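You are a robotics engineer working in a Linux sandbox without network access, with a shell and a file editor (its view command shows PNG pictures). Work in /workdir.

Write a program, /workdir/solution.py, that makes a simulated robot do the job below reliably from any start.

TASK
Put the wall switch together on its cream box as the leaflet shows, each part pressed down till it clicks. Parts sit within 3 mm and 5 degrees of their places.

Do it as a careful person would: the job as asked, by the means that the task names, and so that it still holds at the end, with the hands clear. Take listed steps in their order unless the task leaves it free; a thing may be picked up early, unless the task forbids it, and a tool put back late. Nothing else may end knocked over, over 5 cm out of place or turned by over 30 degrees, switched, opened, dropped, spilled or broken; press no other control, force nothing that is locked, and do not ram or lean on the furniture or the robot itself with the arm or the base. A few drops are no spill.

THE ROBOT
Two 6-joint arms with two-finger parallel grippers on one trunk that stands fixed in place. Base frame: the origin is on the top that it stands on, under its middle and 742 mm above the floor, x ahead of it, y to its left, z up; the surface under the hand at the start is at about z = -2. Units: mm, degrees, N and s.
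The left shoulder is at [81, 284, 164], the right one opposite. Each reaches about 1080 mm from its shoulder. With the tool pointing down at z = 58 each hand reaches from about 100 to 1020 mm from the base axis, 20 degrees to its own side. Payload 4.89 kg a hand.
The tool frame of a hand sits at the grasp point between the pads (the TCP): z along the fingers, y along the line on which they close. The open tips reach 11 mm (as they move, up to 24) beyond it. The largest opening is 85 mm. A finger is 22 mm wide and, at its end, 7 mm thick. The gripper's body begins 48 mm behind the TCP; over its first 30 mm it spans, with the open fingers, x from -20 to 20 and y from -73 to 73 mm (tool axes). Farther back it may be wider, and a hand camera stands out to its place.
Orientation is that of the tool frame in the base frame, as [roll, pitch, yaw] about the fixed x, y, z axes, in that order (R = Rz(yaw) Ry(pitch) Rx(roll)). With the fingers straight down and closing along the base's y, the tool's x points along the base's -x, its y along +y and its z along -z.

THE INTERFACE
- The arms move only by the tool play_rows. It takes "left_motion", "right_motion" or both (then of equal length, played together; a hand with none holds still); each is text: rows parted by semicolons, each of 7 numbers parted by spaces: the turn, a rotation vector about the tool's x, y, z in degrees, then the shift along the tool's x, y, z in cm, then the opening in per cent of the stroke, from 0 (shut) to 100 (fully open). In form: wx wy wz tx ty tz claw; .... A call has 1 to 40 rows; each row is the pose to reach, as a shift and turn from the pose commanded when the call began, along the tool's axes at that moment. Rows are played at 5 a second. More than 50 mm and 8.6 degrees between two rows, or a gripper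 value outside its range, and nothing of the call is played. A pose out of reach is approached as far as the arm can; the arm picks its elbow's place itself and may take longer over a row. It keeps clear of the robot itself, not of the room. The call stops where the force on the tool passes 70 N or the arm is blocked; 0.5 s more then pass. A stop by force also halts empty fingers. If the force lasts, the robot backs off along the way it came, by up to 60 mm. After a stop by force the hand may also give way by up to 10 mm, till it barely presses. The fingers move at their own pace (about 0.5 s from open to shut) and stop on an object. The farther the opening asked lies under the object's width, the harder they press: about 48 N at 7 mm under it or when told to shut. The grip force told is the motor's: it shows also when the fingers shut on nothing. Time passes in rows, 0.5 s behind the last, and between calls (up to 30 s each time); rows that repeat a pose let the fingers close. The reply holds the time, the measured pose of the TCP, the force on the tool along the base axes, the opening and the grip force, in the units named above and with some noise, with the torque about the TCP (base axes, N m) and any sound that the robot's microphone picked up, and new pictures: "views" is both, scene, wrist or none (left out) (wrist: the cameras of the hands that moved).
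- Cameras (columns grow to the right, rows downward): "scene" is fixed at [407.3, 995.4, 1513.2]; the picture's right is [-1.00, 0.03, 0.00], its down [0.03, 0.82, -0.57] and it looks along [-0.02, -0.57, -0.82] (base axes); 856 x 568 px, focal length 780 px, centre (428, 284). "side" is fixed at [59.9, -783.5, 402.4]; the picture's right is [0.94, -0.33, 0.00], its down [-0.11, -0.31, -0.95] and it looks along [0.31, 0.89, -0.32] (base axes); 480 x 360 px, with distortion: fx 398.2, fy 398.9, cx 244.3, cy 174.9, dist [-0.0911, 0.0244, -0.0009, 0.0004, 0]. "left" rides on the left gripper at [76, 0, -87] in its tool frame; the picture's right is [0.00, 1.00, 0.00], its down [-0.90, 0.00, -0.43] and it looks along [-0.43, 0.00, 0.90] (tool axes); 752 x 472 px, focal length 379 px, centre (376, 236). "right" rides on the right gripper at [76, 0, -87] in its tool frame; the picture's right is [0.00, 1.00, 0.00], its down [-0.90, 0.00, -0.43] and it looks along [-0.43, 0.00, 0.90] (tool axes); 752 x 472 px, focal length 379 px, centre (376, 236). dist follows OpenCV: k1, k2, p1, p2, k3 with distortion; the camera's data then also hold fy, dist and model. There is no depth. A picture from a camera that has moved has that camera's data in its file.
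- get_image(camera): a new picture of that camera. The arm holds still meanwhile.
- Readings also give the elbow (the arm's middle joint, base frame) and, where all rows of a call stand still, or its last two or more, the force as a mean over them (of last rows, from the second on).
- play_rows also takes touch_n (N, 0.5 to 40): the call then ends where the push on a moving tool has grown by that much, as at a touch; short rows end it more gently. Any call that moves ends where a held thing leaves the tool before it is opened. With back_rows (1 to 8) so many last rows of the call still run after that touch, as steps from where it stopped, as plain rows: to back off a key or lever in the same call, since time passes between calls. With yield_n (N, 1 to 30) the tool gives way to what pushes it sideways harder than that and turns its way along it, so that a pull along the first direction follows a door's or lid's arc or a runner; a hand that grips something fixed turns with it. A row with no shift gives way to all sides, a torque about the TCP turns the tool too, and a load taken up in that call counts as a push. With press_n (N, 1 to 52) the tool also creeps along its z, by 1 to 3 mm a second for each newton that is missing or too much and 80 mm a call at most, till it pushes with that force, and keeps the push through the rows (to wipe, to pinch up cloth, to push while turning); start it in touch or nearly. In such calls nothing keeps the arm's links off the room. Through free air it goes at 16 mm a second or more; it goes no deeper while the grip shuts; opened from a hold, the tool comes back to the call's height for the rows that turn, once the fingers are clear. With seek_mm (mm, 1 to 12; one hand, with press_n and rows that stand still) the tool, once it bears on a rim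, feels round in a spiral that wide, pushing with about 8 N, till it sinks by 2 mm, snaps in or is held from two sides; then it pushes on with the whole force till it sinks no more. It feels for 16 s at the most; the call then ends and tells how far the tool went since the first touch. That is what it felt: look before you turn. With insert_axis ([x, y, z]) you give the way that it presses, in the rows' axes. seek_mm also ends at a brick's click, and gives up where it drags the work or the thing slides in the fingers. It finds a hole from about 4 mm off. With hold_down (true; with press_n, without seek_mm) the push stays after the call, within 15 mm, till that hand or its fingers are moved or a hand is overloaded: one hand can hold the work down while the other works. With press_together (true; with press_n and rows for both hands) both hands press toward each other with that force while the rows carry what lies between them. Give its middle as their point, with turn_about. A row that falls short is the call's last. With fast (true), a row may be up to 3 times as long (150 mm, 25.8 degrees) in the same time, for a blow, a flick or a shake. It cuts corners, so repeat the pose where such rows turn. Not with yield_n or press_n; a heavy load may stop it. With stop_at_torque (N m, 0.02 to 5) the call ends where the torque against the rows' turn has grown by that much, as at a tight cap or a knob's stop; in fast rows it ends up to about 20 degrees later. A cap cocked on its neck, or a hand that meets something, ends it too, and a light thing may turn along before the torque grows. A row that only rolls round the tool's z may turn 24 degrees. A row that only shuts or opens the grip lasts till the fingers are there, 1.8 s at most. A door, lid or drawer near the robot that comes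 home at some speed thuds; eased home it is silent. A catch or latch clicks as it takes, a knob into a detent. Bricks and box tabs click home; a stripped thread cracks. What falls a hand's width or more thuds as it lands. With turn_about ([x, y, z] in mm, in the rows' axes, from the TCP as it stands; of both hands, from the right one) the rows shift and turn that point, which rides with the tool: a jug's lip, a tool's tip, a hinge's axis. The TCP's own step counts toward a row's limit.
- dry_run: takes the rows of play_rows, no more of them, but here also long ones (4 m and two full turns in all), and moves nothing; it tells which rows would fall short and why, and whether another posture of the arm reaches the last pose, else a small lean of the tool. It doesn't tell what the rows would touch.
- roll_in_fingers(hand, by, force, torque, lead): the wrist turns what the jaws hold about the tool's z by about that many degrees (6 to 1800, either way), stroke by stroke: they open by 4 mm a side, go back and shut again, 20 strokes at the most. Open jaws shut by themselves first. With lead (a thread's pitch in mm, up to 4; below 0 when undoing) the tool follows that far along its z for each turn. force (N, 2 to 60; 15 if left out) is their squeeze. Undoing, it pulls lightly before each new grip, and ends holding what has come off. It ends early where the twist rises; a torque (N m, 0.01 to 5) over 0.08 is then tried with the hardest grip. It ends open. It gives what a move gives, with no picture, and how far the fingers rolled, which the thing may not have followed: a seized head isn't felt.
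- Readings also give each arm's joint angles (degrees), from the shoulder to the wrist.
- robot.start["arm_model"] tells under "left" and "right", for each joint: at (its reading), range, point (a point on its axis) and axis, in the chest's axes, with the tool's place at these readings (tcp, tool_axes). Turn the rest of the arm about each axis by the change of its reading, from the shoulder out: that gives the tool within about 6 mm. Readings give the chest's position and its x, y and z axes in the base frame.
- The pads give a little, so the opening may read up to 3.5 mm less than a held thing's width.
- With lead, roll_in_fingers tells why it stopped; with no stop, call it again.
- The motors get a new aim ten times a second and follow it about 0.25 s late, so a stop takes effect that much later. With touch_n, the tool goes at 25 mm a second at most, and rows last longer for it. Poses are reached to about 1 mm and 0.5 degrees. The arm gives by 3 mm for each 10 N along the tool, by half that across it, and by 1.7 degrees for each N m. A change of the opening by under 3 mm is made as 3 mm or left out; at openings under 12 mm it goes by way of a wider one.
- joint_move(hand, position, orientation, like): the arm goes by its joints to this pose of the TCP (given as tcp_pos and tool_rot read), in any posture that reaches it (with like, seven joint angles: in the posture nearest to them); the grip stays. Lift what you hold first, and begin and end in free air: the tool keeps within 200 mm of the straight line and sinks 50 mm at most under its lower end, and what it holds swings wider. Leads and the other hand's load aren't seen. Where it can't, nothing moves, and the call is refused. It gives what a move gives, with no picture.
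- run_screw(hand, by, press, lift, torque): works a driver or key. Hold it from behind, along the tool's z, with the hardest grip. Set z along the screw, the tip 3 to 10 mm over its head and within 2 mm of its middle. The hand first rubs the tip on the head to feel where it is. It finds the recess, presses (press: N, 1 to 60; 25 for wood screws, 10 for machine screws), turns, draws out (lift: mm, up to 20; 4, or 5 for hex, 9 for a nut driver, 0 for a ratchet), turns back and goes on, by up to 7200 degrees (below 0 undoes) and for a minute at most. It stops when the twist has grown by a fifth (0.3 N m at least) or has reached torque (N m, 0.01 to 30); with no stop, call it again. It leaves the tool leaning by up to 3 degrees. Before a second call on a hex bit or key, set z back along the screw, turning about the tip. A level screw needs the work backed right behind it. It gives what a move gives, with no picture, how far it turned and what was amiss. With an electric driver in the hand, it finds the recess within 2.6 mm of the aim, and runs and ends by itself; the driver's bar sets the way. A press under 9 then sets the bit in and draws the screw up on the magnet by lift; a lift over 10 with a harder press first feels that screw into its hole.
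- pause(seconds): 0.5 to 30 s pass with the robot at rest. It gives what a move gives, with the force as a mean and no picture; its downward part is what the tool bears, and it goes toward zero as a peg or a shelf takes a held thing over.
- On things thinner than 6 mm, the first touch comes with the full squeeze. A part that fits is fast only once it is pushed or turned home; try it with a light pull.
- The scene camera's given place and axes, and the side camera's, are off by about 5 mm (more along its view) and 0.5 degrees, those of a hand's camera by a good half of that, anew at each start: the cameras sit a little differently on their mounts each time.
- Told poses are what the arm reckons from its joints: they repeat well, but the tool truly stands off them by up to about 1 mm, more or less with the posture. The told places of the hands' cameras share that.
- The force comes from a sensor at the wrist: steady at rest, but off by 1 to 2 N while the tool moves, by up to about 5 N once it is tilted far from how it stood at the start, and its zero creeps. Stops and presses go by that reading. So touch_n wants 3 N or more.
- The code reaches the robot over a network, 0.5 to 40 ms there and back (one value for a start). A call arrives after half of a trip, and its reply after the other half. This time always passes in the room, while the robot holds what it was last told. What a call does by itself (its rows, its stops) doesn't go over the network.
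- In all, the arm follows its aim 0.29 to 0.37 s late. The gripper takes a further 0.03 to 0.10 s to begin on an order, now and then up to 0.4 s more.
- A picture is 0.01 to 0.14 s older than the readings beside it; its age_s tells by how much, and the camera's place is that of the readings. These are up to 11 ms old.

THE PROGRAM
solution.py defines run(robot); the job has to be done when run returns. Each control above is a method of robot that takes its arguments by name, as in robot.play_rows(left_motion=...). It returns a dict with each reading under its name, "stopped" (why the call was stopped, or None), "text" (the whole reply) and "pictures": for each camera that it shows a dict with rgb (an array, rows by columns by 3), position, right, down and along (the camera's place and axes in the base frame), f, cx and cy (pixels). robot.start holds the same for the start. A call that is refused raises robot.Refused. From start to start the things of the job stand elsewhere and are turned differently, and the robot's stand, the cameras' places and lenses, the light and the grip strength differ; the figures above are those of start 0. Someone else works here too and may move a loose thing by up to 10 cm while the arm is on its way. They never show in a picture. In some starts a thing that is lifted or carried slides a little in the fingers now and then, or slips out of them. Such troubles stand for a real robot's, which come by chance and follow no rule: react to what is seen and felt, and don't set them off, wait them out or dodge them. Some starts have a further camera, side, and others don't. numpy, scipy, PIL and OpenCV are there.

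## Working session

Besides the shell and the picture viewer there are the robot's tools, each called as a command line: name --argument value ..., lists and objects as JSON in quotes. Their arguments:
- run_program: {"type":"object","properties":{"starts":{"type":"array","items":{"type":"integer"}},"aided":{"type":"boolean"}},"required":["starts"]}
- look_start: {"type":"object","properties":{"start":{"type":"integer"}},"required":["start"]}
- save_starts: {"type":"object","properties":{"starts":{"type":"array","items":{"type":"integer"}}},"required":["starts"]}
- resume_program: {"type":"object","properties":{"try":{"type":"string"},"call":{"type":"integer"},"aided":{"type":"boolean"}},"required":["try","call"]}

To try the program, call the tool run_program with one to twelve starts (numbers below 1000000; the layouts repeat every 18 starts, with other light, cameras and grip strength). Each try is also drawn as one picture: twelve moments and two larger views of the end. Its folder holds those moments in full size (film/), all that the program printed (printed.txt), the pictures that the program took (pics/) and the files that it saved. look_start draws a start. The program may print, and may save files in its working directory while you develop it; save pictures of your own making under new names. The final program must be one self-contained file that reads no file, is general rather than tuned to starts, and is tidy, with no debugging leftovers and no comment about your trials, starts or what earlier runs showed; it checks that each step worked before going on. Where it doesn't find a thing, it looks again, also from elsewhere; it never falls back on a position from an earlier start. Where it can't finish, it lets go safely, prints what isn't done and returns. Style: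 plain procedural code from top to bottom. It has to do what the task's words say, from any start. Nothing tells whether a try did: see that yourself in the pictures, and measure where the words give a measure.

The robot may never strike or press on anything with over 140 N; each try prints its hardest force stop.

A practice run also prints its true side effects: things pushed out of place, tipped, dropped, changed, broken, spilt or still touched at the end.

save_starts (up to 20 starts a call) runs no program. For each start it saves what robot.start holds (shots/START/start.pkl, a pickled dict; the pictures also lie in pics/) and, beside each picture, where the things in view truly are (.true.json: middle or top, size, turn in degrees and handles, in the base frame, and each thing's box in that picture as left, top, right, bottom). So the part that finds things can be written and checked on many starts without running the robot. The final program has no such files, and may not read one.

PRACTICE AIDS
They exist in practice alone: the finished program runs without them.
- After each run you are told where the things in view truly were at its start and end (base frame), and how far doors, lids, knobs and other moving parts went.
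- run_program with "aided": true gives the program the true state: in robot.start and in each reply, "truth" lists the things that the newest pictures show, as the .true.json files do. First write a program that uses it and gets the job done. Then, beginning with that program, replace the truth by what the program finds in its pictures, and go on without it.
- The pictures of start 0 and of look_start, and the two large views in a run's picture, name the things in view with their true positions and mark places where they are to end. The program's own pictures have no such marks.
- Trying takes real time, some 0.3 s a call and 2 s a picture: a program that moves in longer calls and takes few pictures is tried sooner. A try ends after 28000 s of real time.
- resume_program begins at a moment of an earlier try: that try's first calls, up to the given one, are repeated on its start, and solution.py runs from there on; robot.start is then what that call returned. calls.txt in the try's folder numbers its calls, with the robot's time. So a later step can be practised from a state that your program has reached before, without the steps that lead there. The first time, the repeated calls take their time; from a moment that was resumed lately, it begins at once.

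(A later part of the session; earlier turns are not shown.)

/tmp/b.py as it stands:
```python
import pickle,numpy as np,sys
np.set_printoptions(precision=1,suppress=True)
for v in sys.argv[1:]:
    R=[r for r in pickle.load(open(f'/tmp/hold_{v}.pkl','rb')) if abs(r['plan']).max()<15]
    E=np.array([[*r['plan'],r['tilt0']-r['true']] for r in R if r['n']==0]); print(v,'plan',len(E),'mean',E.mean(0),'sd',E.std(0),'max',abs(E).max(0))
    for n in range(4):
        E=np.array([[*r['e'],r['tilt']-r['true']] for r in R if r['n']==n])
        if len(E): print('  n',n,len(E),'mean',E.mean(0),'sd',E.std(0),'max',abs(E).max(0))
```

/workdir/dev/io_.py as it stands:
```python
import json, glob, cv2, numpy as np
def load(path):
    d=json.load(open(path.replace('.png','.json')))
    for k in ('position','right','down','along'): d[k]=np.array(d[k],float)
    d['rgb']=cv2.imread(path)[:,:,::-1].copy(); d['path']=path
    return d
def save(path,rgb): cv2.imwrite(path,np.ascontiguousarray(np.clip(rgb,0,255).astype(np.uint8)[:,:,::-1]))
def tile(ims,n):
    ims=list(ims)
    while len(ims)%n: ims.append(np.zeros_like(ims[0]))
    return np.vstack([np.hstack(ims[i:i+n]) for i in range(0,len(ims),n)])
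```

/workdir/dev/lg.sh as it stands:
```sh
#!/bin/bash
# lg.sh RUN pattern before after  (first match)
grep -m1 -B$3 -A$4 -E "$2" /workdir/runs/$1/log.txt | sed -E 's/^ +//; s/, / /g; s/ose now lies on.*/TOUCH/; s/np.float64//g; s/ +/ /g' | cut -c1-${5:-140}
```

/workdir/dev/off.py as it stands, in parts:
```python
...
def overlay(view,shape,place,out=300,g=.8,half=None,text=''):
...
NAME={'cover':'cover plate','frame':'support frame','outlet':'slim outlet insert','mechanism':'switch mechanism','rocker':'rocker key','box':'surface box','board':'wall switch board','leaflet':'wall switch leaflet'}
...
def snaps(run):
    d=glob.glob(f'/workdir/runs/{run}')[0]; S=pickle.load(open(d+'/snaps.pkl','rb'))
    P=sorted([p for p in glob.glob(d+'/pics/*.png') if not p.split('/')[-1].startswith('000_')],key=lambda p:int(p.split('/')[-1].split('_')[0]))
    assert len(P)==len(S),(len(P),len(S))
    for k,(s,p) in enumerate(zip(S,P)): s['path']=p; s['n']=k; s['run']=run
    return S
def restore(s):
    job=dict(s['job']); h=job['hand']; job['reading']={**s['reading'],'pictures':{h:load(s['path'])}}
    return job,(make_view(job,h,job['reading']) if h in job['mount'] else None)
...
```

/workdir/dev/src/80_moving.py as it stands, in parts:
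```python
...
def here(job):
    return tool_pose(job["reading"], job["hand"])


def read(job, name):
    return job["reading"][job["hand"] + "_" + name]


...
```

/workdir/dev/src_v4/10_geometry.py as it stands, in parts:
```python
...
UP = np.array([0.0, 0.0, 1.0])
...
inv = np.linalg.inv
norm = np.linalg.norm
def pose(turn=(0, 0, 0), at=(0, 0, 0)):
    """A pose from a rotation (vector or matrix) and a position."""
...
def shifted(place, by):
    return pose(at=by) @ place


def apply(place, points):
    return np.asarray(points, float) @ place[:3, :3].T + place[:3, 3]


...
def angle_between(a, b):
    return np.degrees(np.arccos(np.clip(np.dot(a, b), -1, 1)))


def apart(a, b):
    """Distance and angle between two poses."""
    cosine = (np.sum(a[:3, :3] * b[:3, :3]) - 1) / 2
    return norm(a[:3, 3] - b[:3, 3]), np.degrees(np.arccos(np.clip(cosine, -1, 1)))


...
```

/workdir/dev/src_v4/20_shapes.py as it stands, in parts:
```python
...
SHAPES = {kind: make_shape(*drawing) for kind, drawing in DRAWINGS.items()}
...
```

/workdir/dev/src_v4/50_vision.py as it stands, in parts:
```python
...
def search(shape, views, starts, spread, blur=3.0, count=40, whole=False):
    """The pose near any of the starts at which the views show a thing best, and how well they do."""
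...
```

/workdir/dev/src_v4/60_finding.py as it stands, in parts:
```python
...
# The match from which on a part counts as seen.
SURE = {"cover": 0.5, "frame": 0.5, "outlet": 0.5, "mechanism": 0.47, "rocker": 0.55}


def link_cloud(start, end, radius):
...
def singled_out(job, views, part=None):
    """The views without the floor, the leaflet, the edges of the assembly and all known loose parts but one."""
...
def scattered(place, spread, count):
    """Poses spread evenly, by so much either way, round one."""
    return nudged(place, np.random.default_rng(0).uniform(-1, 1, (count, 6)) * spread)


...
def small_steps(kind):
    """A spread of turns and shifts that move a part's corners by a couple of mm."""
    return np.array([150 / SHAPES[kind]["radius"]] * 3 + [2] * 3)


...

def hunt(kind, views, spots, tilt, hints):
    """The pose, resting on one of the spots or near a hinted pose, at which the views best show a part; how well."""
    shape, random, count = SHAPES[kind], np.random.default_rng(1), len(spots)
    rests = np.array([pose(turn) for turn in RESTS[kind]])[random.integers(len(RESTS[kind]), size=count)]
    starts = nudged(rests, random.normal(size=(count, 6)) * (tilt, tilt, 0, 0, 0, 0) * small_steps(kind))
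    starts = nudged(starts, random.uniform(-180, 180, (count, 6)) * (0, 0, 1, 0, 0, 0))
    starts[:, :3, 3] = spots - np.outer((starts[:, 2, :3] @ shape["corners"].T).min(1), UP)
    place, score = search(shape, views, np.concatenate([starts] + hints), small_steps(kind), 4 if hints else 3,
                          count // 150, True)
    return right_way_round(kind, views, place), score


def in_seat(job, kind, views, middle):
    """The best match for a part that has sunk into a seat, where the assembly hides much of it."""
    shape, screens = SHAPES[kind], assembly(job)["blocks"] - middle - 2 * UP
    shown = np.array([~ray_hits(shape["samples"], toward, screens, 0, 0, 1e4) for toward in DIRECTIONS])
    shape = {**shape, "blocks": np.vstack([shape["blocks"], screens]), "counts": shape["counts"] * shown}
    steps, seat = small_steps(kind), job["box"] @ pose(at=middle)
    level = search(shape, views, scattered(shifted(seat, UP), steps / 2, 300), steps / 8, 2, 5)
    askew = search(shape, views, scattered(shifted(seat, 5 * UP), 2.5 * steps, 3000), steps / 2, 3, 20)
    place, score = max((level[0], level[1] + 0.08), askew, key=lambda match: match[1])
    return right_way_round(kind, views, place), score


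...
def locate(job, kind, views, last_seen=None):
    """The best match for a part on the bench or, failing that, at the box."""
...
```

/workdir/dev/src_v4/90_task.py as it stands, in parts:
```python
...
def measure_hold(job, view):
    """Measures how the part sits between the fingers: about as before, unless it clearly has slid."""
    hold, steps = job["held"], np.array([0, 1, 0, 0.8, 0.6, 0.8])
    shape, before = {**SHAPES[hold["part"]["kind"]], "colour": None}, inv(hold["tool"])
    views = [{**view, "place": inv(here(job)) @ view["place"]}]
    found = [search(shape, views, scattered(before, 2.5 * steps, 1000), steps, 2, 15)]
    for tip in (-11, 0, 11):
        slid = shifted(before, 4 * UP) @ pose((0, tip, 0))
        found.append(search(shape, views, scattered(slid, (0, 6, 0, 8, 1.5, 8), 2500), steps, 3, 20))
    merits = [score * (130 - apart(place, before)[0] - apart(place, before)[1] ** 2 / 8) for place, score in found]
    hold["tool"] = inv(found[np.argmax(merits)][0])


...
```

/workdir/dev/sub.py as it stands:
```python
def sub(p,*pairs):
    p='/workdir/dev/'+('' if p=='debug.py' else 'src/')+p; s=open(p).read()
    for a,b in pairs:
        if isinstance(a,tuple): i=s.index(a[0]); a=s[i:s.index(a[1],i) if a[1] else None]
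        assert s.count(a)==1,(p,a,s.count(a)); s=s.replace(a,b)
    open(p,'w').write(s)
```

```bash
cd /workdir && grep -n -E "PRESS|HOLD|DROP|FAIL|PLAN|HEARD" runs/025_start66/log.txt | sed -E 's/np.float64//g; s/ +/ /g' | cut -c1-150 | sed -n '/rocker/,$p' | head -60
```

```text
466:PLAN rocker [ 201.4 -161.6 9.1] y-93.3 t0.7 ('right', 44.8, 57, 1, 36, '[ 0. 0. 22.7]', 'final') (0.7s)
473:PLAN rocker [ 202.1 -161.6 11.3] y87.9 t14.3 ('right', 44.8, 57, 14, 46, '[-4. 0. 20.2]', 'final') (0.1s)
486:HOLD rocker shift [0. 1.1 0.5] turn [ 0. -7.8 -0. ]
494:HOLD rocker shift [-0.8 -0.4 0.1] turn [ 0. -3.2 -0. ]
499:DROP rocker -10
502:FAIL put_in RuntimeError('the rocker is not in the fingers')
504:PLAN rocker [227.9 -23.1 48.4] y87.0 t0.1 ('right', 44.8, 51, 0, 50, '[ 0. 0. 24.2]', 'final') (0.3s)
515:PLAN rocker [226.9 -21.8 53.4] y-89.9 t5.6 ('right', 44.8, 57, 6, 36, '[ 0. 0. 22.7]', 'final') (0.1s)
531:HOLD rocker shift [ 1.1 0.4 -1.9] turn [ 0. 1.9 -0. ]
539:HOLD rocker shift [ 1.9 1. -2.4] turn [ 0. 1. -0.]
545:PRESS rocker held 10 proud 7.8 clicks 4
549:PRESS rocker held 10 proud 5.0 clicks 4
554:PRESS rocker held 10 proud 4.8 clicks 4
562:HOLD rocker shift [ 1.1 0.1 -1.3] turn [ 0. 1.1 -0. ]
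570:HOLD rocker shift [ 1.1 0.1 -1.5] turn [ 0. 2.3 -0. ]
576:PRESS rocker held 10 proud 12.8 clicks 4
579:PRESS rocker held 10 proud 11.2 clicks 4
583:PRESS rocker held 10 proud 8.6 clicks 4
585:FAIL put_in RuntimeError("the rocker doesn't go into its place")
590:PLAN rocker [226.3 -21.7 75.3] y-92.8 t0.5 ('right', 44.8, 57, 1, 29, '[ 0. 0. 20.2]', 'final') (0.1s)
601:PLAN rocker [227.9 -6.8 62.1] y-92.0 t7.8 ('right', 44.8, 57, 8, 29, '[ 0. 0. 20.2]', 'final') (0.1s)
617:HOLD rocker shift [-0.4 0.7 -0.1] turn [-0. 0.8 0. ]
626:HOLD rocker shift [-0.1 -0.3 0.3] turn [ 0. -0.3 -0. ]
631:HEARD 'snap' in 
634:PRESS rocker held 10 proud 3.0 clicks 5
637:PLAN rocker [ 199.3 -215.6 9.3] y-93.3 t1.3 ('left', 44.8, 57, 1, 36, '[ 0. 0. 22.7]', 'final') (0.1s)
644:PLAN rocker [ 199.2 -215.8 9.1] y-92.6 t1.3 ('left', 44.8, 57, 1, 36, '[ 0. 0. 22.7]', 'final') (0.1s)
657:HOLD rocker shift [-0.2 0.6 0.3] turn [ 0. 0.3 -0. ]
665:HOLD rocker shift [ 0.6 -0.1 -0.9] turn [ 0. 0.6 -0. ]
670:DROP rocker 6
673:FAIL put_in RuntimeError('the rocker is not in the fingers')
675:PLAN rocker [224.5 -50.3 52.2] y-90.4 t0.2 ('left', 44.8, 51, 0, 50, '[ 0. 0. 24.2]', 'final') (0.3s)
696:PLAN rocker [246. -90.2 14. ] y-92.7 t165.4 None (8.4s)
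705:PLAN rocker [246.3 -90.4 14.5] y-93.2 t164.9 None (8.9s)
707:PLAN rocker [246.3 -90.4 14.5] y-93.2 t164.9 None (9.5s)
716:PLAN rocker [246.4 -90.2 14.7] y-93.0 t164.6 None (8.8s)
718:PLAN rocker [246.4 -90.2 14.7] y-93.0 t164.6 None (9.2s)
727:PLAN rocker [246.7 -90. 14.6] y-93.1 t164.7 None (9.1s)
729:PLAN rocker [246.7 -90. 14.6] y-93.1 t164.7 None (9.4s)
738:PLAN rocker [246.5 -90.1 14.4] y-93.0 t164.7 None (9.2s)
793:PLAN rocker [258.7 -13. 41.8] y-30.8 t79.8 ('left', 44.8, 57, 20, 129, '[-23.7 0. 16.7]', '[255. 120. 8.8] y-140.0 t0.0') (1.6s)
802:PLAN rocker [245.5 -92.7 3.6] y-94.0 t150.1 None (9.4s)
811:PLAN rocker [247. -91. 16.] y-91.7 t168.2 None (9.8s)
813:PLAN rocker [247. -91. 16.] y-91.7 t168.2 None (9.6s)
856:PLAN rocker [258.8 -9.6 42.8] y59.7 t78.0 ('right', 44.8, 57, 38, 164, '[-16.5 3.4 22.6]', '[255. 120. 8.8] y120.0 t0.0') (1.2s)
865:PLAN rocker [228.8 -0.3 61.8] y88.4 t3.9 ('right', 44.8, 57, 4, 50, '[ 0. 0. 24.2]', 'final') (0.1s)
886:PLAN rocker [229.1 0.1 61.8] y87.9 t8.2 ('right', 22.0, 34, 4, 64, '[ 0. -12.9 24.4]', '[225. 120. 8.8] y80.0 t0.0') (1.0s)
896:PLAN rocker [228.3 0.8 61.1] y88.1 t12.2 ('right', 44.8, 51, 12, 50, '[ 0. 0. 24.2]', 'final') (0.3s)
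909:FAIL pick_up RuntimeError('the right hand lifted the box along from [228. -4. 85.]')
911:PLAN rocker [229.3 1.2 61.2] y88.2 t12.2 ('right', 44.8, 57, 12, 71, '[ 4. 0. 24.2]', 'final') (0.1s)
920:PLAN rocker [229.5 -0.7 59.7] y87.9 t3.2 ('right', 44.8, 51, 3, 50, '[ 0. 0. 24.2]', 'final') (0.3s)
934:FAIL pick_up RuntimeError('the right hand lifted the box along from [229. -2. 84.]')
936:PLAN rocker [229.3 -0. 59.9] y88.1 t3.3 ('left', 44.8, 51, 3, 50, '[ 0. 0. 24.2]', 'final') (0.3s)
946:PLAN rocker [229.3 -1.7 65.7] y87.5 t20.1 ('left', 44.8, 57, 20, 36, '[ 0. 0. 22.7]', 'final') (0.1s)
950:FAIL pick_up RuntimeError('the rocker is no longer where it was')
952:PLAN rocker [229.3 -1.7 65.7] y87.5 t20.1 ('left', 44.8, 57, 20, 36, '[ 0. 0. 22.7]', 'final') (0.1s)
1005:PLAN rocker [229.4 2.6 61.8] y88.1 t18.8 ('left', 44.8, 51, 19, 71, '[ 4. 0. 24.2]', 'final') (0.3s)
1015:PLAN rocker [229.4 -0.7 62.3] y88.1 t0.9 ('left', 44.8, 57, 1, 36, '[ 0. 0. 22.7]', 'final') (0.1s)
1028:FAIL pick_up RuntimeError('the left hand lifted the box along from [229. -1. 85.]')
1030:PLAN rocker [228.9 -0.4 62.6] y88.2 t0.9 ('left', 44.8, 57, 1, 36, '[ 0. 0. 22.7]', 'final') (0.1s)
```

```bash
cd /workdir && cat > /tmp/c.py <<'EOF'
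import pickle,numpy as np,sys
np.set_printoptions(precision=1,suppress=True)
A,B=[pickle.load(open(f'/tmp/hold_{v}.pkl','rb')) for v in sys.argv[1:3]]
for a,b in zip(A,B):
    if max(abs(a['e'][0]),abs(b['e'][0]))>1.6 or abs(a['tilt']-a['true'])>4: print(a['run'],a['k'],a['n'],'at',a['at'],'plan',a['plan'],'| A',a['e'],'%.0f'%a['tilt'],'| B',b['e'],'%.0f'%b['tilt'],'true',a['true'])
EOF
python /tmp/c.py stem nostem; cat dev/show.py
```

```text
017_start31 40 0 at [ 0.9  0.5 24.5] plan [-0.9 -0.5 -1.8] | A [-1.9 -0.3 -0.5] 1 | B [-1.4 -0.3 -1.2] 1 true 1
017_start31 41 1 at [ 1.2 -0.4 23.8] plan [-1.2  0.4 -1.1] | A [-1.6  0.5 -0.6] 1 | B [-1.7  0.5 -0.6] 0 true 1
017_start31 45 0 at [ 0.1 -0.6 22.5] plan [-0.1  0.6 -2.3] | A [-1.7  0.9 -0.6] 1 | B [-1.3  0.9 -1. ] 1 true 2
017_start34 52 0 at [ 0.4  0.7 21.5] plan [-0.4 -0.7 -1.3] | A [-2.1 -0.3  0.5] 2 | B [-1.4 -0.6 -0.3] 1 true 2
019_start41 43 0 at [ 0.6 -0.5 25.8] plan [-0.6  0.5 -3.1] | A [ 2.   0.5 -1.9] 5 | B [ 1.2  0.3 -0.9] 4 true 2
019_start41 44 1 at [ 0.3 -0.1 25.6] plan [-0.3  0.1 -2.9] | A [ 1.7  0.1 -1.7] 0 | B [ 0.8 -0.1 -0.3] 0 true 3
019_start47 41 1 at [ 4.3 -0.2 19.5] plan [-0.3  0.2  0.8] | A [-1.4  0.5  1.7] 2 | B [-1.7  0.5  2.1] 1 true 0
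019_start52 51 0 at [-0.   0.2 21.5] plan [ 0.  -0.2 -1.3] | A [-1.4 -0.3 -1. ] 1 | B [-2.3 -0.6  0.3] 1 true 1
020_start36 95 0 at [ 1.5  0.1 20.3] plan [-1.5 -0.1 -0.1] | A [-2.2 -0.1  0.6] 5 | B [-2.7 -0.2  1.1] 5 true 5
020_start39 89 0 at [ 4.9  0.6 19.3] plan [-0.9 -0.6  0.9] | A [-1.8 -0.2  1. ] 0 | B [-1.8 -0.2  0.8] 0 true 0
023_start49 85 0 at [-0.2 -0.5 19.4] plan [0.2 0.5 0.8] | A [-1.8  0.2  0.8] 1 | B [-1.7  0.3  0.7] 1 true 2
023_start49 94 0 at [ 0.2  0.1 23.1] plan [-0.2 -0.1 -0.4] | A [-1.3 -0.2 -0.3] 2 | B [-2.5 -0.   1.2] 1 true 2
023_start49 114 3 at [ 1.2 -0.  18.7] plan [-1.2  0.   1.5] | A [-1.7  0.3  0.7] 0 | B [-1.3  0.2  0.2] 1 true 1
023_start63 98 0 at [ 0.5 -0.1 23.9] plan [-0.5  0.1 -1.2] | A [ 3.5  0.7 -5.1] 4 | B [-0.1  0.  -0.9] 1 true 1
025_start49 61 0 at [-0.7 -0.3 21. ] plan [ 0.7  0.3 -0.8] | A [-1.6  0.2  0.1] 2 | B [-1.8  0.2  0.2] 2 true 2
025_start49 67 0 at [ 0.9 -0.6 25.5] plan [-0.9  0.6 -1.3] | A [-1.5  0.7 -0.3] 3 | B [-1.8  0.8 -0. ] 2 true 3
025_start64 71 0 at [ 5.8  0.  22.1] plan [-1.8 -0.   0.6] | A [ 0.3  0.1 -0.4] 3 | B [-7.5  1.4 -1.2] 1 true 19
025_start64 72 1 at [ 4.9  0.2 21.6] plan [-0.9 -0.2  1.1] | A [-0.3  0.3  1.7] 1 | B [-4.  -0.4  0.3] 4 true 16
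025_start66 64 0 at [-5.  -0.3 23. ] plan [ 1.   0.3 -2.8] | A [ 1.   1.4 -2.3] 8 | B [ 0.1  1.2 -1.2] 11 true 14
025_start66 70 0 at [ 1.7  0.1 21.9] plan [-1.7 -0.1  0.8] | A [-0.6  0.3 -1.1] 2 | B [-1.2  0.4 -0.3] 1 true 6
025_start66 71 1 at [ 1.1 -0.5 21.9] plan [-1.1  0.5  0.9] | A [ 1.9  1.8 -3.5] 1 | B [-0.5  1.2 -0.3] 1 true 5
025_start66 72 2 at [ 1.4 -0.2 21.4] plan [-1.4  0.2  1.4] | A [ 2.7  1.7 -4.3] 1 | B [-0.7  1.  -0.3] 3 true 5
025_start66 73 3 at [ 2.   0.2 21.6] plan [-2.  -0.2  1.1] | A [ 3.2  1.3 -6.1] 2 | B [-0.9  0.4 -0.8] 3 true 5
exec(open('/workdir/dev/off.py').read())
# show.py RUN cols scale n n n ... [crop x0,y0,x1,y1]
S=snaps(sys.argv[1]); cols=int(sys.argv[2]); sc=float(sys.argv[3]); A=sys.argv[4:]; c=(0,0,752,472)
if ',' in A[-1]: c=tuple(map(int,A.pop().split(',')))
ims=[]
for n in map(int,A):
    im=cv2.resize(load(S[n]['path'])['rgb'][c[1]:c[3],c[0]:c[2]],None,fx=sc,fy=sc,interpolation=cv2.INTER_AREA if sc<1 else cv2.INTER_CUBIC); im=(255*(im/255.)**.8).astype(np.uint8)
    cv2.putText(im,f"{n} {S[n]['where'][-1]}",(5,16),0,.5,(255,0,0),2); ims.append(im)
save('dev/m1.png',tile(ims,cols))
```

```bash
cd /workdir && cat > /tmp/e.py <<'EOF'
exec(open('/workdir/dev/sub.py').read())
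sub('60_finding.py',
('''def hunt(kind, views, spots, tilt, hints):''',
'''def settled(kind, views, place, score):
    """A match laid level on its nearest face, unless the views clearly show the part askew."""
    axis, steps = np.abs(place[2, :3]).argmax(), small_steps(kind) * LEVEL
    turn = Rotation.align_vectors([UP], [place[:3, axis] * np.sign(place[2, axis])])[0]
    starts = scattered(pose(turn.as_matrix() @ place[:3, :3], place[:3, 3]), steps, 200)
    level, level_score = search(SHAPES[kind], views, starts, steps / 2, 2, 5, True)
    return level if level_score + 35 / SHAPES[kind]["radius"] ** 2 > score else place, max(score, level_score)


def hunt(kind, views, spots, tilt, hints):'''),
('''    place, score = search(shape, views, np.concatenate([starts] + hints), small_steps(kind), 4 if hints else 3,
                          count // 150, True)
''','''    starts, blur = np.concatenate([starts] + hints), 4 if hints else 3
    place, score = settled(kind, views, *search(shape, views, starts, small_steps(kind), blur, count // 150, True))
'''),
('''scattered(shifted(seat, UP), steps / 2, 300), steps / 8, 2, 5)''','''scattered(shifted(seat, UP), LEVEL * steps / 2, 300), steps / 8, 2, 5)'''),
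('''"rocker": 0.55}
''','''"rocker": 0.55}
LEVEL = np.array([0, 0, 1, 1, 1, 1])  # the turns and shifts that keep a thing level
'''))
sub('90_task.py',
('''    """Measures how the part sits between the fingers: about as before, unless it clearly has slid."""
    hold, steps = job["held"], np.array([0, 1, 0, 0.8, 0.6, 0.8])
    shape, before = {**SHAPES[hold["part"]["kind"]], "colour": None}, inv(hold["tool"])
''','''    """Measures how the part sits between the fingers: about as it was gripped, unless it clearly has slid."""
    hold, steps = job["held"], np.array([0, 1, 0, 0.8, 0.6, 0.8])
    shape, before = {**SHAPES[hold["part"]["kind"]], "colour": None}, hold.setdefault("gripped", inv(hold["tool"]))
'''),
('''    hold["tool"] = inv(found[np.argmax(merits)][0])
''','''    place = found[np.argmax(merits)][0]
    hold.update(tool=inv(place), gripped=place if max(apart(place, before)) > 4 else before)
'''))
EOF
python /tmp/e.py; python - <<'EOF'
import scipy, numpy as np, warnings
warnings.simplefilter('error')
from scipy.spatial.transform import Rotation
print(scipy.__version__, Rotation.align_vectors([[0,0,1.]],[[0,0.1,.995]])[0].as_rotvec(degrees=True), Rotation.align_vectors([[0,0,1.]],[[0,0,1.]])[0].as_rotvec())
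EOF
export OMP_NUM_THREADS=1; python dev/t_hold3.py anch; python /tmp/b.py stem anch
```

```text
1.16.1 [5.7390985 0.        0.       ] [0. 0. 0.]
stem plan 87 mean [-0.3  0.  -0.6 -1.5] sd [0.6 0.4 1.1 2.5] max [ 1.8  0.9  3.6 18.7]
  n 0 87 mean [-0.4  0.1 -0.5 -0.2] sd [0.9 0.5 0.9 2.2] max [ 3.5  1.4  5.1 15.9]
  n 1 87 mean [-0.1 -0.  -0.6 -0.9] sd [0.7 0.5 0.9 1.9] max [ 1.9  1.8  3.5 14.7]
  n 2 5 mean [ 0.1  0.3 -1.1 -0.6] sd [1.4 0.7 1.7 1.8] max [2.7 1.7 4.3 4. ]
  n 3 5 mean [ 0.3  0.3 -1.5 -0.6] sd [1.8 0.6 2.4 1.9] max [3.2 1.3 6.1 2.8]
anch plan 87 mean [-0.3  0.  -0.6 -1.5] sd [0.6 0.4 1.1 2.5] max [ 1.8  0.9  3.6 18.7]
  n 0 87 mean [-0.4  0.1 -0.5 -0.2] sd [0.9 0.5 0.9 2.2] max [ 3.5  1.4  5.1 15.9]
  n 1 87 mean [-0.1 -0.  -0.6 -0.9] sd [0.7 0.5 0.9 1.9] max [ 1.9  1.8  3.5 14.7]
  n 2 5 mean [ 0.1  0.3 -1.1 -0.6] sd [1.4 0.7 1.7 1.8] max [2.7 1.7 4.3 4. ]
  n 3 5 mean [ 0.3  0.3 -1.5 -0.6] sd [1.8 0.6 2.4 1.9] max [3.2 1.3 6.1 2.8]
```

```bash
cd /workdir && cat > dev/t_hold3.py <<'EOF'
exec(open('/workdir/dev/off.py').read())
np.set_printoptions(precision=1)
var=sys.argv[1]; kinds=sys.argv[2].split(',')
res=[]
for d in sorted(glob.glob('/workdir/runs/01[79]_*')+glob.glob('/workdir/runs/02[035]_*')):
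    run=d.split('/')[-1]
    try: S=snaps(run)
    except Exception: continue
    for k,s in enumerate(S):
        if not('line_up' in s['where']) or s['job']['held']['part']['kind'] not in kinds: continue
        job,v=restore(s); h=job['held']; kind=h['part']['kind']
        if 'line_up' not in S[k-1]['where']: cur=h['tool'].copy(); first=cur; n=0; g=inv(cur)
        h['tool']=cur; h['gripped']=g if var.startswith('anch') else inv(cur); measure_hold(job,v); cur=h['tool']; g=h['gripped']
        L=[o for o in job['reading'].get('truth',[]) if o['name']==NAME[kind]]
        p=here(job)@inv(cur)
        if L:
            o=min(L,key=lambda o:norm(p[:3,3]-o['centre'])); t=apply(inv(here(job)),o['centre'])
            res.append(dict(kind=kind,run=run,k=k,n=n,plan=inv(first)[:3,3]-t,e=inv(cur)[:3,3]-t,tilt=angle_between(p[:3,2],UP),tilt0=angle_between((here(job)@inv(first))[:3,2],UP),true=o['tilt'],at=t))
        n+=1
pickle.dump(res,open(f'/tmp/hold_{var}.pkl','wb'))
EOF
cat > /tmp/b.py <<'EOF'
import pickle,numpy as np,sys
np.set_printoptions(precision=2,suppress=True)
for kind in 'frame mechanism outlet rocker cover'.split():
  for v in sys.argv[1:]:
    R=[r for r in pickle.load(open(f'/tmp/hold_{v}.pkl','rb')) if abs(r['plan']).max()<15 and r['kind']==kind]
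    if not R: continue
    E=np.array([[*r['e'],r['tilt']-r['true']] for r in R if r['n']%2==1])
    print(kind,v,len(E),'mean',E.mean(0),'sd',E.std(0),'max',abs(E).max(0))
EOF
export OMP_NUM_THREADS=1; K=frame,mechanism,outlet,rocker,cover; python dev/t_hold3.py anch $K & python dev/t_hold3.py cum $K; wait; python /tmp/b.py cum anch
```

```text
frame cum 32 mean [-0.14  0.12 -0.46 -0.1 ] sd [0.37 0.44 0.4  0.52] max [0.91 1.62 1.31 0.9 ]
frame anch 32 mean [-0.13  0.13 -0.46 -0.1 ] sd [0.36 0.44 0.41 0.53] max [0.92 1.62 1.36 0.9 ]
mechanism cum 90 mean [-0.12  0.07 -0.56 -0.65] sd [0.76 0.55 0.93 2.15] max [ 3.66  2.33  3.84 15.77]
mechanism anch 90 mean [-0.19  0.06 -0.61 -0.62] sd [0.74 0.54 0.84 1.81] max [ 3.66  2.27  2.78 12.07]
outlet cum 44 mean [ 0.14 -0.02 -1.2  -0.77] sd [0.95 0.68 1.28 2.8 ] max [ 4.78  2.32  5.43 17.94]
outlet anch 44 mean [ 0.15 -0.02 -1.2  -0.77] sd [0.96 0.68 1.29 2.8 ] max [ 4.78  2.32  5.34 17.94]
rocker cum 92 mean [-0.11  0.01 -0.69 -0.92] sd [0.8  0.52 1.04 1.92] max [ 3.2   1.82  6.08 14.72]
rocker anch 92 mean [-0.15 -0.02 -0.64 -0.83] sd [0.59 0.48 0.74 1.87] max [ 1.71  1.29  2.54 13.82]
cover cum 29 mean [-0.35 -0.15  0.15 -0.05] sd [0.53 0.4  0.41 0.52] max [1.64 0.94 1.01 0.91]
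cover anch 29 mean [-0.34 -0.13  0.12 -0.06] sd [0.52 0.4  0.38 0.51] max [1.64 0.95 1.   0.91]
```

```bash
cd /workdir; python - <<'EOF'
import pickle,numpy as np,sys
np.set_printoptions(precision=1,suppress=True)
A=pickle.load(open(f'/tmp/hold_anch.pkl','rb'))
for a in A:
    if abs(a['e'][:2]).max()>2 or abs(a['tilt']-a['true'])>4.5: print(a['kind'][:4],a['run'],a['k'],a['n'],'at',a['at'],'plan',a['plan'],'| A',a['e'],'%.0f'%a['tilt'],'true',a['true'])
EOF
```

```text
rock 017_start34 52 0 at [ 0.4  0.7 21.5] plan [-0.4 -0.7 -1.3] | A [-2.1 -0.3  0.5] 2 true 2
outl 020_start36 69 2 at [ 6.4  0.2 34.4] plan [-6.4 -0.2 -1. ] | A [ 2.1  1.3 -5. ] 3 true 3
rock 020_start36 95 0 at [ 1.5  0.1 20.3] plan [-1.5 -0.1 -0.1] | A [-2.2 -0.1  0.6] 5 true 5
mech 020_start38 49 0 at [ 2.   1.2 28.7] plan [-2.  -1.2  1. ] | A [-3.3 -1.  -0.6] 6 true 9
mech 020_start38 50 1 at [ 2.5  1.6 29.6] plan [-2.5 -1.6  0.1] | A [-3.7 -1.4 -0.7] 1 true 13
outl 023_start42 82 0 at [ 5.4 -1.3 35.9] plan [-5.4  1.3 -2.5] | A [ 2.2 -1.3 -6. ] 8 true 13
outl 023_start63 64 0 at [ 6.8 -1.3 34.2] plan [-6.8  1.3 -0.8] | A [4.2 1.1 7.6] 5 true 19
outl 023_start63 65 1 at [ 7.  -1.6 35. ] plan [-7.   1.6 -1.6] | A [4.8 2.3 4.6] 6 true 24
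rock 023_start63 98 0 at [ 0.5 -0.1 23.9] plan [-0.5  0.1 -1.2] | A [ 3.5  0.7 -5.1] 4 true 1
rock 025_start64 71 0 at [ 5.8  0.  22.1] plan [-1.8 -0.   0.6] | A [ 0.3  0.1 -0.4] 3 true 19
rock 025_start64 72 1 at [ 4.9  0.2 21.6] plan [-0.9 -0.2  1.1] | A [-0.9  0.1  2.5] 2 true 16
mech 025_start65 26 0 at [ 2.2 -1.9 26.7] plan [-2.2  1.9  3. ] | A [-1.9  1.8  2.7] 4 true 11
mech 025_start65 27 1 at [ 2.4 -1.9 26.9] plan [-2.4  1.9  2.8] | A [-2.   2.3  2.6] 0 true 11
mech 025_start65 28 2 at [ 1.9 -0.6 27.1] plan [-1.9  0.6  2.6] | A [-2.4  0.8  2. ] 17 true 19
rock 025_start66 64 0 at [-5.  -0.3 23. ] plan [ 1.   0.3 -2.8] | A [ 1.   1.4 -2.3] 8 true 14
rock 025_start66 71 1 at [ 1.1 -0.5 21.9] plan [-1.1  0.5  0.9] | A [-0.2  1.3 -0.6] 0 true 5
```

```bash
cd /workdir && python - <<'EOF'
import re,glob,numpy as np
sc=[]
for f in sorted(glob.glob('runs/02[035]_*/log.txt')+glob.glob('runs/019_*/log.txt')):
    for l in open(f):
        m=re.match(r"search \['line_up'\] other (\S+)",l)
        if m: sc.append((float(m.group(1)),f.split('/')[1]))
s=np.array([x for x,_ in sc]); print(len(s),np.percentile(s,[0,1,2,5,10,25,50,75,100])); print(sorted(sc)[:25])
EOF
grep -n -E "search \['line_up'\] other|PIC (6[4-9]|[78][0-9])" runs/025_start66/log.txt | sed -n '/PIC 64/,$p' | cut -c1-100 | grep -B1 other | grep -v '^--' | paste - - | sed -E 's/ +/ /g'; python - <<'EOF'
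exec(open('/workdir/dev/off.py').read())
S=snaps('025_start66'); last=None
for s in S[60:100]:
    for o in s['reading'].get('truth',[]):
        if o['name']=='surface box':
            t=(o['centre'],o['yaw'],o['tilt'])
            if t!=last: print(s['n'],s['where'][-2:],t)
            last=t
EOF
```

```text
452 [0.14   0.2351 0.3602 0.4255 0.47   0.53   0.6    0.64   0.76  ]
[(0.14, '020_start39'), (0.17, '020_start39'), (0.18, '020_start39'), (0.2, '019_start42'), (0.23, '019_start42'), (0.24, '019_start42'), (0.24, '019_start42'), (0.24, '025_start66'), (0.25, '020_start39'), (0.36, '019_start41'), (0.37, '019_start41'), (0.39, '025_start65'), (0.39, '025_start66'), (0.4, '019_start42'), (0.41, '019_start43'), (0.42, '019_start42'), (0.42, '019_start43'), (0.42, '025_start20'), (0.42, '025_start20'), (0.42, '025_start65'), (0.42, '025_start65'), (0.42, '025_start65'), (0.42, '025_start65'), (0.43, '019_start42'), (0.44, '025_start66')]
481: PIC 64	487:search ['line_up'] other 0.62 [226.8 -47.4 38.4] y-93.1 t0.0 (0.3s)
489: PIC 65	495:search ['line_up'] other 0.62 [226.8 -47.3 38.4] y-93.0 t0.0 (0.5s)
526: PIC 70	532:search ['line_up'] other 0.62 [226.3 -46.8 38.3] y-93.0 t0.0 (0.3s)
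534: PIC 71	540:search ['line_up'] other 0.62 [226.3 -46.8 38.2] y-93.1 t0.0 (0.5s)
557: PIC 72	563:search ['line_up'] other 0.44 [226.7 -39.2 43.2] y-93.0 t0.0 (0.3s)
565: PIC 73	571:search ['line_up'] other 0.45 [226.6 -39.3 44.4] y-92.8 t0.0 (0.5s)
612: PIC 78	618:search ['line_up'] other 0.24 [220. -45.4 43.9] y-93.3 t0.0 (0.4s)
619:search ['line_up'] other 0.45 [226.1 -24. 45. ] y-91.7 t0.0 (0.7s)	621: PIC 79
627:search ['line_up'] other 0.44 [226.1 -23.9 45. ] y-91.8 t0.0 (0.5s)	652: PIC 83
658:search ['line_up'] other 0.48 [225.9 -24.5 42.6] y-91.0 t0.0 (0.2s)	660: PIC 84
666:search ['line_up'] other 0.39 [225.8 -24.3 42.2] y-90.6 t0.0 (0.4s)	
60 ['find_part', 'look_at'] ([228.0, -48.0, 20.0], -93.0, 0)
66 ['find_part', 'look_at'] ([227.0, -47.0, 20.0], -93.0, 0)
72 ['put_in', 'line_up'] ([228.0, -36.0, 26.0], -92.0, 5)
74 ['find_part', 'look_at'] ([228.0, -29.0, 26.0], -92.0, 6)
77 ['pick_up'] ([227.0, -21.0, 27.0], -91.0, 6)
```

```bash
cd /workdir && f(){ sed -E 's/^ +//; s/, / /g; s/ose now lies on.*/TOUCH/; s/np.float64//g; s/ +/ /g' | cut -c1-150; }; sed -n '/PLAN cover/,$p' runs/025_start33/log.txt | grep -E "PLAN|FAIL|DROP|HOLD|PRESS|set_width|HEARD" | f; echo; sed -n '/PLAN cover/,$p' runs/025_start64/log.txt | grep -E -B1 "PLAN|FAIL|DROP" | grep -v -E "^--|search" | f
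```

```text
PLAN cover [ 229.3 -258.7 6.4] y24.3 t5.7 ('left' 74.6 85 6 25 '[ 0. 0. 13.1]' 'final') (0.2s)
PLAN cover [ 230. -258.9 5.4] y24.1 t5.3 ('left' 74.6 85 5 25 '[ 0. 0. 13.1]' 'final') (0.0s)
729.7 pick_up/set_width l [231.6 -258.5 18.6] [176.8 -4.7 -155.7] [-0.4 0.5 0.9] 74.1 37.0 
HOLD cover shift [ 0.3 -0.3 -0. ] turn [-0. -0.9 0. ]
HOLD cover shift [ 0. 0.5 -0.1] turn [ 0. 0.1 -0. ]
748.8 put_in/set_width l [249.9 43.3 73.6] [-179.9 -1.1 79.7] [-0.5 -0.6 0.3] 80.7 0.0 
DROP cover 0
751.5 put_in/set_width l [249.8 43.5 103.7] [-180.0 -1.1 79.7] [-0.4 -0.6 -1.5] 65.9 0.0 
FAIL put_in RuntimeError('the cover is not in the fingers')
PLAN cover [250.1 44. 44.5] y-100.3 t0.3 ('left' 74.6 85 0 25 '[ 0. 0. 13.1]' 'final') (0.0s)
PLAN cover [250.1 43.7 50.5] y-100.5 t0.5 ('left' 74.6 85 1 25 '[ 0. 0. 13.1]' 'final') (0.0s)
777.7 pick_up/set_width l [250.7 43.7 65.4] [-179.8 -0.2 79.3] [-0.2 -1.1 5.8] 65.9 1.0 
FAIL pick_up RuntimeError('the cover is not in the fingers')
PLAN cover [250.7 43.8 44.5] y-100.7 t0.3 ('left' 74.6 85 0 25 '[ 0. 0. 13.1]' 'final') (0.0s)
PLAN cover [250.3 43.9 50.5] y-100.7 t0.7 ('left' 74.6 85 1 25 '[ 0. 0. 13.1]' 'final') (0.0s)
804.3 pick_up/set_width l [250.7 44.0 65.6] [-179.8 -0.5 79.1] [0.0 0.0 3.2] 65.9 1.1 
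FAIL pick_up RuntimeError('the cover is not in the fingers')
PLAN cover [250.7 44.1 44.5] y-100.9 t0.5 ('left' 74.6 85 1 25 '[ 0. 0. 13.1]' 'final') (0.0s)
HEARD 'snap' in 
PRESS cover shut 56 proud -3.1 clicks 7
836.0 press_home/set_width l [249.8 44.4 67.8] [179.9 0.1 79.5] [-0.2 -0.8 0.1] 60.8 0.1 

PLAN cover [ 140.5 -270.9 11.5] y174.0 t4.0 ('left' 74.6 85 4 40 '[ 0. 0. 16.1]' 'final') (0.3s)
PLAN cover [ 140.3 -270.7 11.7] y173.8 t3.7 ('left' 74.6 85 4 25 '[ 0. 0. 13.1]' 'final') (0.0s)
759.8 pick_up/feel_to l [141.1 -269.7 35.7] [-176.5 -1.0 173.6] [0.0 -0.3 0.2] 84.9 0.0 
FAIL pick_up RuntimeError("the left hand can't reach [ 141. -270. 25.]")
763.0 get_clear/feel_to l [140.9 -266.6 90.5] [-176.5 -1.0 173.6] [-0.4 -0.6 0.5] 84.9 0.0 
PLAN cover [ 140.3 -270.7 11.7] y173.8 t3.7 ('left' 74.6 85 4 25 '[ 0. 0. 13.1]' 'final') (0.0s)
PLAN cover [ 140.6 -270.9 11.5] y173.9 t3.7 ('left' 74.6 85 4 40 '[ 0. 0. 16.1]' 'final') (0.0s)
786.7 pick_up/feel_to l [141.7 -268.9 34.7] [176.5 1.2 -6.3] [-1.0 -0.3 0.5] 84.9 0.0 
FAIL pick_up RuntimeError("the left hand can't reach [ 141. -270. 28.]")
789.7 get_clear/feel_to l [141.6 -265.5 89.5] [176.5 1.2 -6.3] [-0.9 0.0 -0.1] 84.9 0.0 
PLAN cover [ 140.6 -270.9 11.5] y173.9 t3.7 ('left' 23.400000000000006 35 4 50 '[-47.3 0. 22.5]' '[ 285. -330. -0.1] y-100.0 t0.0') (0.2s)
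PLAN cover [ 140.1 -270.5 11.2] y173.8 t3.5 ('left' 23.400000000000006 35 4 50 '[-47.3 0. 22.5]' '[ 285. -330. -0.1] y-100.0 t0.0') (0.2s)
821.9 lay_down/let_go l [293.0 -283.6 75.9] [-179.9 -0.2 170.2] [-0.6 -0.7 0.3] 35.1 0.1 
PLAN cover [ 285.5 -330.8 0.1] y-99.8 t0.2 ('left' 74.6 85 0 70 '[-10. 0. 16.1]' 'final') (0.1s)
PLAN cover [ 285. -330.8 0.6] y-100.3 t0.6 ('left' 74.6 85 1 70 '[-10. 0. 16.1]' 'final') (0.1s)
855.1 put_in/set_width l [213.7 23.0 74.7] [-179.6 -1.5 -104.0] [-1.2 -0.8 0.3] 80.7 0.1 
DROP cover -6
857.7 put_in/set_width l [213.6 23.0 104.4] [-179.6 -1.5 -104.0] [-0.8 0.1 -1.3] 66.0 0.0 
FAIL put_in RuntimeError('the cover is not in the fingers')
860.5 get_clear/feel_to l [213.4 23.3 150.1] [-179.6 -1.5 -104.0] [-0.8 -0.4 0.5] 66.0 0.1 
PLAN cover [211.5 12.4 48.5] y-104.0 t0.4 ('left' 74.6 85 0 25 '[ 0. 0. 13.1]' 'final') (0.1s)
```

```bash
cd /workdir && dev/lg.sh 025_start49 "rocker didn't click" 48 10 150 | grep -v -E "search|PIC" | grep -E "PLAN|FAIL|DROP|HOLD|PRESS|HEARD|feel_to"
```

```text
HOLD rocker shift [-0.5 0. 0.9] turn [ 0. 2.8 -0. ]
674.4 line_up/feel_to l [240.8 29.3 96.3] [-179.9 2.8 77.5] [-1.0 -0.2 0.8] 44.5 53.6 
HOLD rocker shift [ 1.3 -0.4 -0.9] turn [ 0. 0.8 -0. ]
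678.0 line_up/feel_to l [241.7 29.1 89.8] [179.6 3.6 77.5] [-0.6 0.5 0.6] 44.5 52.7 
680.6 set_in/feel_to l [241.0 28.8 78.8] [-180.0 3.5 77.5] [-0.3 0.1 0.3] 44.5 52.6 TOUCH
PRESS rocker held 10 proud 3.2 clicks 4
692.1 press_home/feel_to l [240.2 27.8 83.5] [-180.0 0.0 77.2] [-0.8 0.3 1.4] 0.0 42.9 TOUCH
PRESS rocker shut 56 proud 0.0 clicks 4
708.7 press_home/feel_to l [240.9 27.1 82.7] [180.0 -0.1 77.2] [0.2 0.1 1.9] 0.0 43.3 TOUCH
PRESS rocker shut 56 proud 0.2 clicks 4
FAIL put_in RuntimeError("the rocker didn't click")
720.9 get_clear/feel_to l [240.1 28.0 149.7] [-180.0 0.0 77.2] [-0.6 0.1 0.4] 0.0 43.0 
PLAN rocker [240.5 28. 54.4] y-102.4 t0.3 ('left' 44.8 57 0 29 '[ 0. 0. 20.2]' 'final') (0.1s)
```

```bash
cd /workdir && sed -n '/DROP cover/,$p' runs/025_start33/log.txt | grep -E "PIC|search" | sed -E 's/ +/ /g' | cut -c1-130 | head -24
```

```text
 PIC 75
 PIC 76
search ['review'] cover 0.28 [248. 47.3 49.4] y-99.1 t5.0 err [-3. 3.3 7.4] tilt 0 (0.8s)
search ['review'] other 0.54 [250.3 43.1 43.1] y-100.7 t2.3 (0.2s)
search ['review'] other 0.65 [250.1 43.7 50.5] y-100.5 t0.5 (0.7s)
search ['review'] cover 0.60 [250.2 43.6 50.6] y-100.5 t0.4 err [-0.8 -0.4 8.6] tilt 0 (3.1s)
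 PIC 77
search ['pick_up'] cover 0.47 [249.4 43.8 50.5] y-100.5 t1.2 err [-1.6 -0.2 8.5] tilt 0 (0.1s)
 PIC 78
 PIC 79
search ['review'] cover 0.27 [248. 48.1 50.3] y-99.0 t7.2 err [-3. 4.1 8.3] tilt 0 (0.8s)
search ['review'] other 0.54 [250.2 44.2 42.4] y-100.5 t1.5 (0.3s)
search ['review'] other 0.64 [250.3 43.9 50.5] y-100.7 t0.7 (0.7s)
search ['review'] cover 0.58 [250.3 44. 50.6] y-100.8 t0.9 err [-0.7 -0. 8.6] tilt 0 (3.2s)
 PIC 80
search ['pick_up'] cover 0.47 [249.2 43.7 50.1] y-100.8 t0.7 err [-1.8 -0.3 8.1] tilt 0 (0.1s)
 PIC 81
 PIC 82
search ['review'] cover 0.27 [247.1 48.2 49.4] y-98.2 t8.5 err [-2.9 4.2 7.4] tilt 0 (0.8s)
search ['review'] other 0.57 [250.3 44.2 42.3] y-100.6 t0.4 (0.3s)
search ['review'] other 0.59 [248.9 43.5 47.1] y-100.7 t2.3 (0.7s)
search ['review'] cover 0.55 [249.2 45.1 47.2] y-100.6 t2.3 err [-0.8 1.1 5.2] tilt 0 (3.1s)
 PIC 83
 PIC 84
```

```bash
cd /workdir && cat > /tmp/d.py <<'EOF'
exec(open('/workdir/dev/off.py').read())
S=snaps('025_start33'); J=[restore(S[n]) for n in (75,76)]; job=J[-1][0]; V=[v for _,v in J]
part=job['loose'][0]; own=singled_out(job,V,part)
p,sc=locate(job,'cover',own,part['place']); print(p[:3,3],sc,job['box'][:3,3])
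seat=job['box']@pose(at=(0,0,8))
save('dev/m1.png',tile([overlay(v,SHAPES['cover'],q,420,half=150) for q in (p,seat) for v in own],2))
EOF
python /tmp/d.py
```

```text
[250.14  43.67  50.47] 0.6490184173157414 [250.29  43.98  34.48]
```

View /workdir/dev/m1.png

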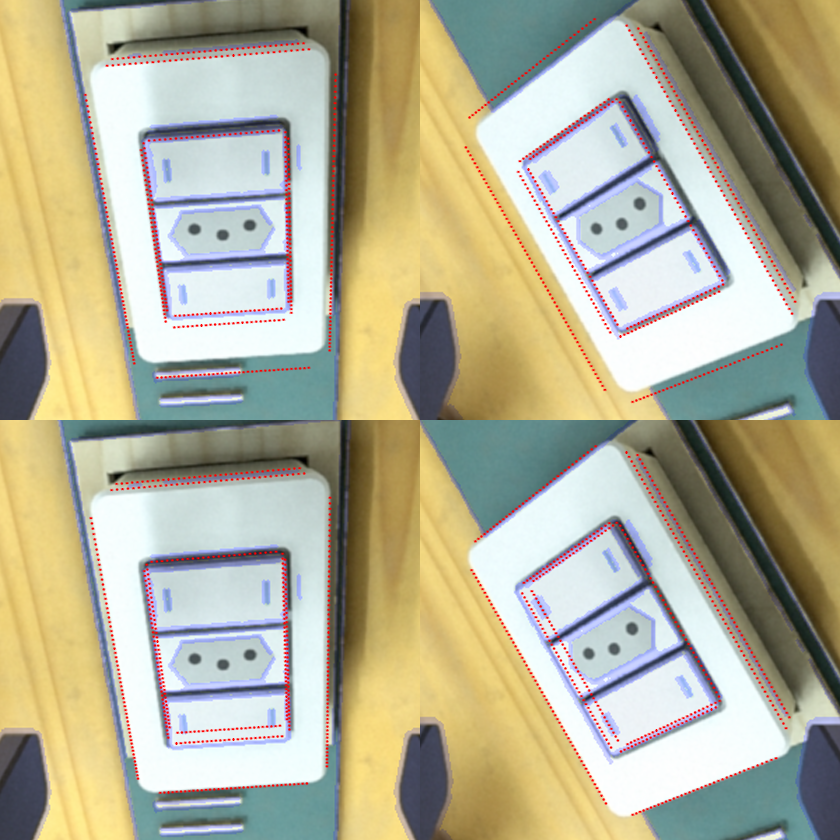

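```bash
cd /workdir; cat dev/t_cases2.py; cat dev/t_seat.py
```

```text
exec(open('/workdir/dev/off.py').read())
# all look_at pairs aimed at the box; positives have the current kind loose at the box
C=[]
for d in sorted(glob.glob('runs/018_*')+glob.glob('runs/020_*')+glob.glob('runs/02[3-9]_*')):
    if not os.path.exists(d+'/snaps.pkl'): continue
    run=d.split('/')[-1]; S=snaps(run); k=0; seen=set()
    while k<len(S)-1:
        a,b=S[k],S[k+1]; j=b['job']
        if a['where'][-1:]==['look_at'] and b['where']==a['where'] and j.get('box') is not None and j['loose'] and len(j['done'])<7:
            kind=STEPS[len(j['done'])][0]; v=tool_pose(a['reading'],a['job']['hand']); q=apply(inv(v),j['box'][:3,3])-CAMERA
            if angle_between(q/norm(q),GAZE)<25:
                T={tuple(o['centre']):o for s in (a,b) for o in s['reading']['truth'] if o['name']==NAME[kind]}
                L=[(*c,o['tilt'],o['yaw']) for c,o in T.items() if beside_box(j,np.array(c))<25 and all(kk!=kind or norm(apply(j['box'],se[:3,3])-c)>4 for kk,se in j['done'])]
                key=(kind,len(j['done']),tuple(l[:3] for l in L),round(norm(q)/150))
                if key not in seen: C.append((run,kind,k,L)); seen.add(key)
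            k+=1
        k+=1
pickle.dump(C,open('dev/cases2.pkl','wb')); print(len(C),sum(bool(c[3]) for c in C))
exec(open('/workdir/dev/off.py').read())
np.set_printoptions(precision=0)
C=pickle.load(open('dev/cases2.pkl','rb')); sel=sys.argv[1].split(','); N=[]
for run,kind,k,L in C:
    if kind not in sel: continue
    S=snaps(run); J=[restore(S[n]) for n in (k,k+1)]; job=J[-1][0]; V=[v for _,v in J]
    job['loose']=[p for p in job['loose'] if beside_box(job,p['place'][:3,3])>25 or p['kind']!=kind]
    own=singled_out(job,V); t=time.process_time(); a=max([in_seat(job,kind,own,m) for m in open_seats(job,kind)],key=lambda m:m[1]); t=time.process_time()-t
    b=on_box(job,kind,own,[])
    if not L: N.append((round(float(a[1]),2),round(float(b[1]),2))); continue
    f=lambda m:'%.2f e%.0f t%.0f'%(m[1],min(norm(m[0][:3,3]-l[:3]) for l in L),angle_between(m[0][:3,2],UP))
    w=max(a,b,key=lambda m:m[1]); ok=norm(w[0][:3,3]-L[0][:3])<4 and abs(angle_between(w[0][:3,2],UP)-L[0][3])<6 and w[1]>SURE[kind]
    print(run[1:3],run[9:],kind[:3],k,apply(inv(job['box']),L[0][:3]),'t',L[0][3],'| seat',f(a),'| box',f(b),'' if ok else 'BAD','yaw %.0f'%((yaw_of(w[0])-L[0][4]+180)%360-180) if kind=='outlet' else '',flush=True)
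print(sel,'phantoms',sorted(N)[::-1][:8],sorted(n[1] for n in N)[::-1][:5],len(N),'%.1fs'%t)
```

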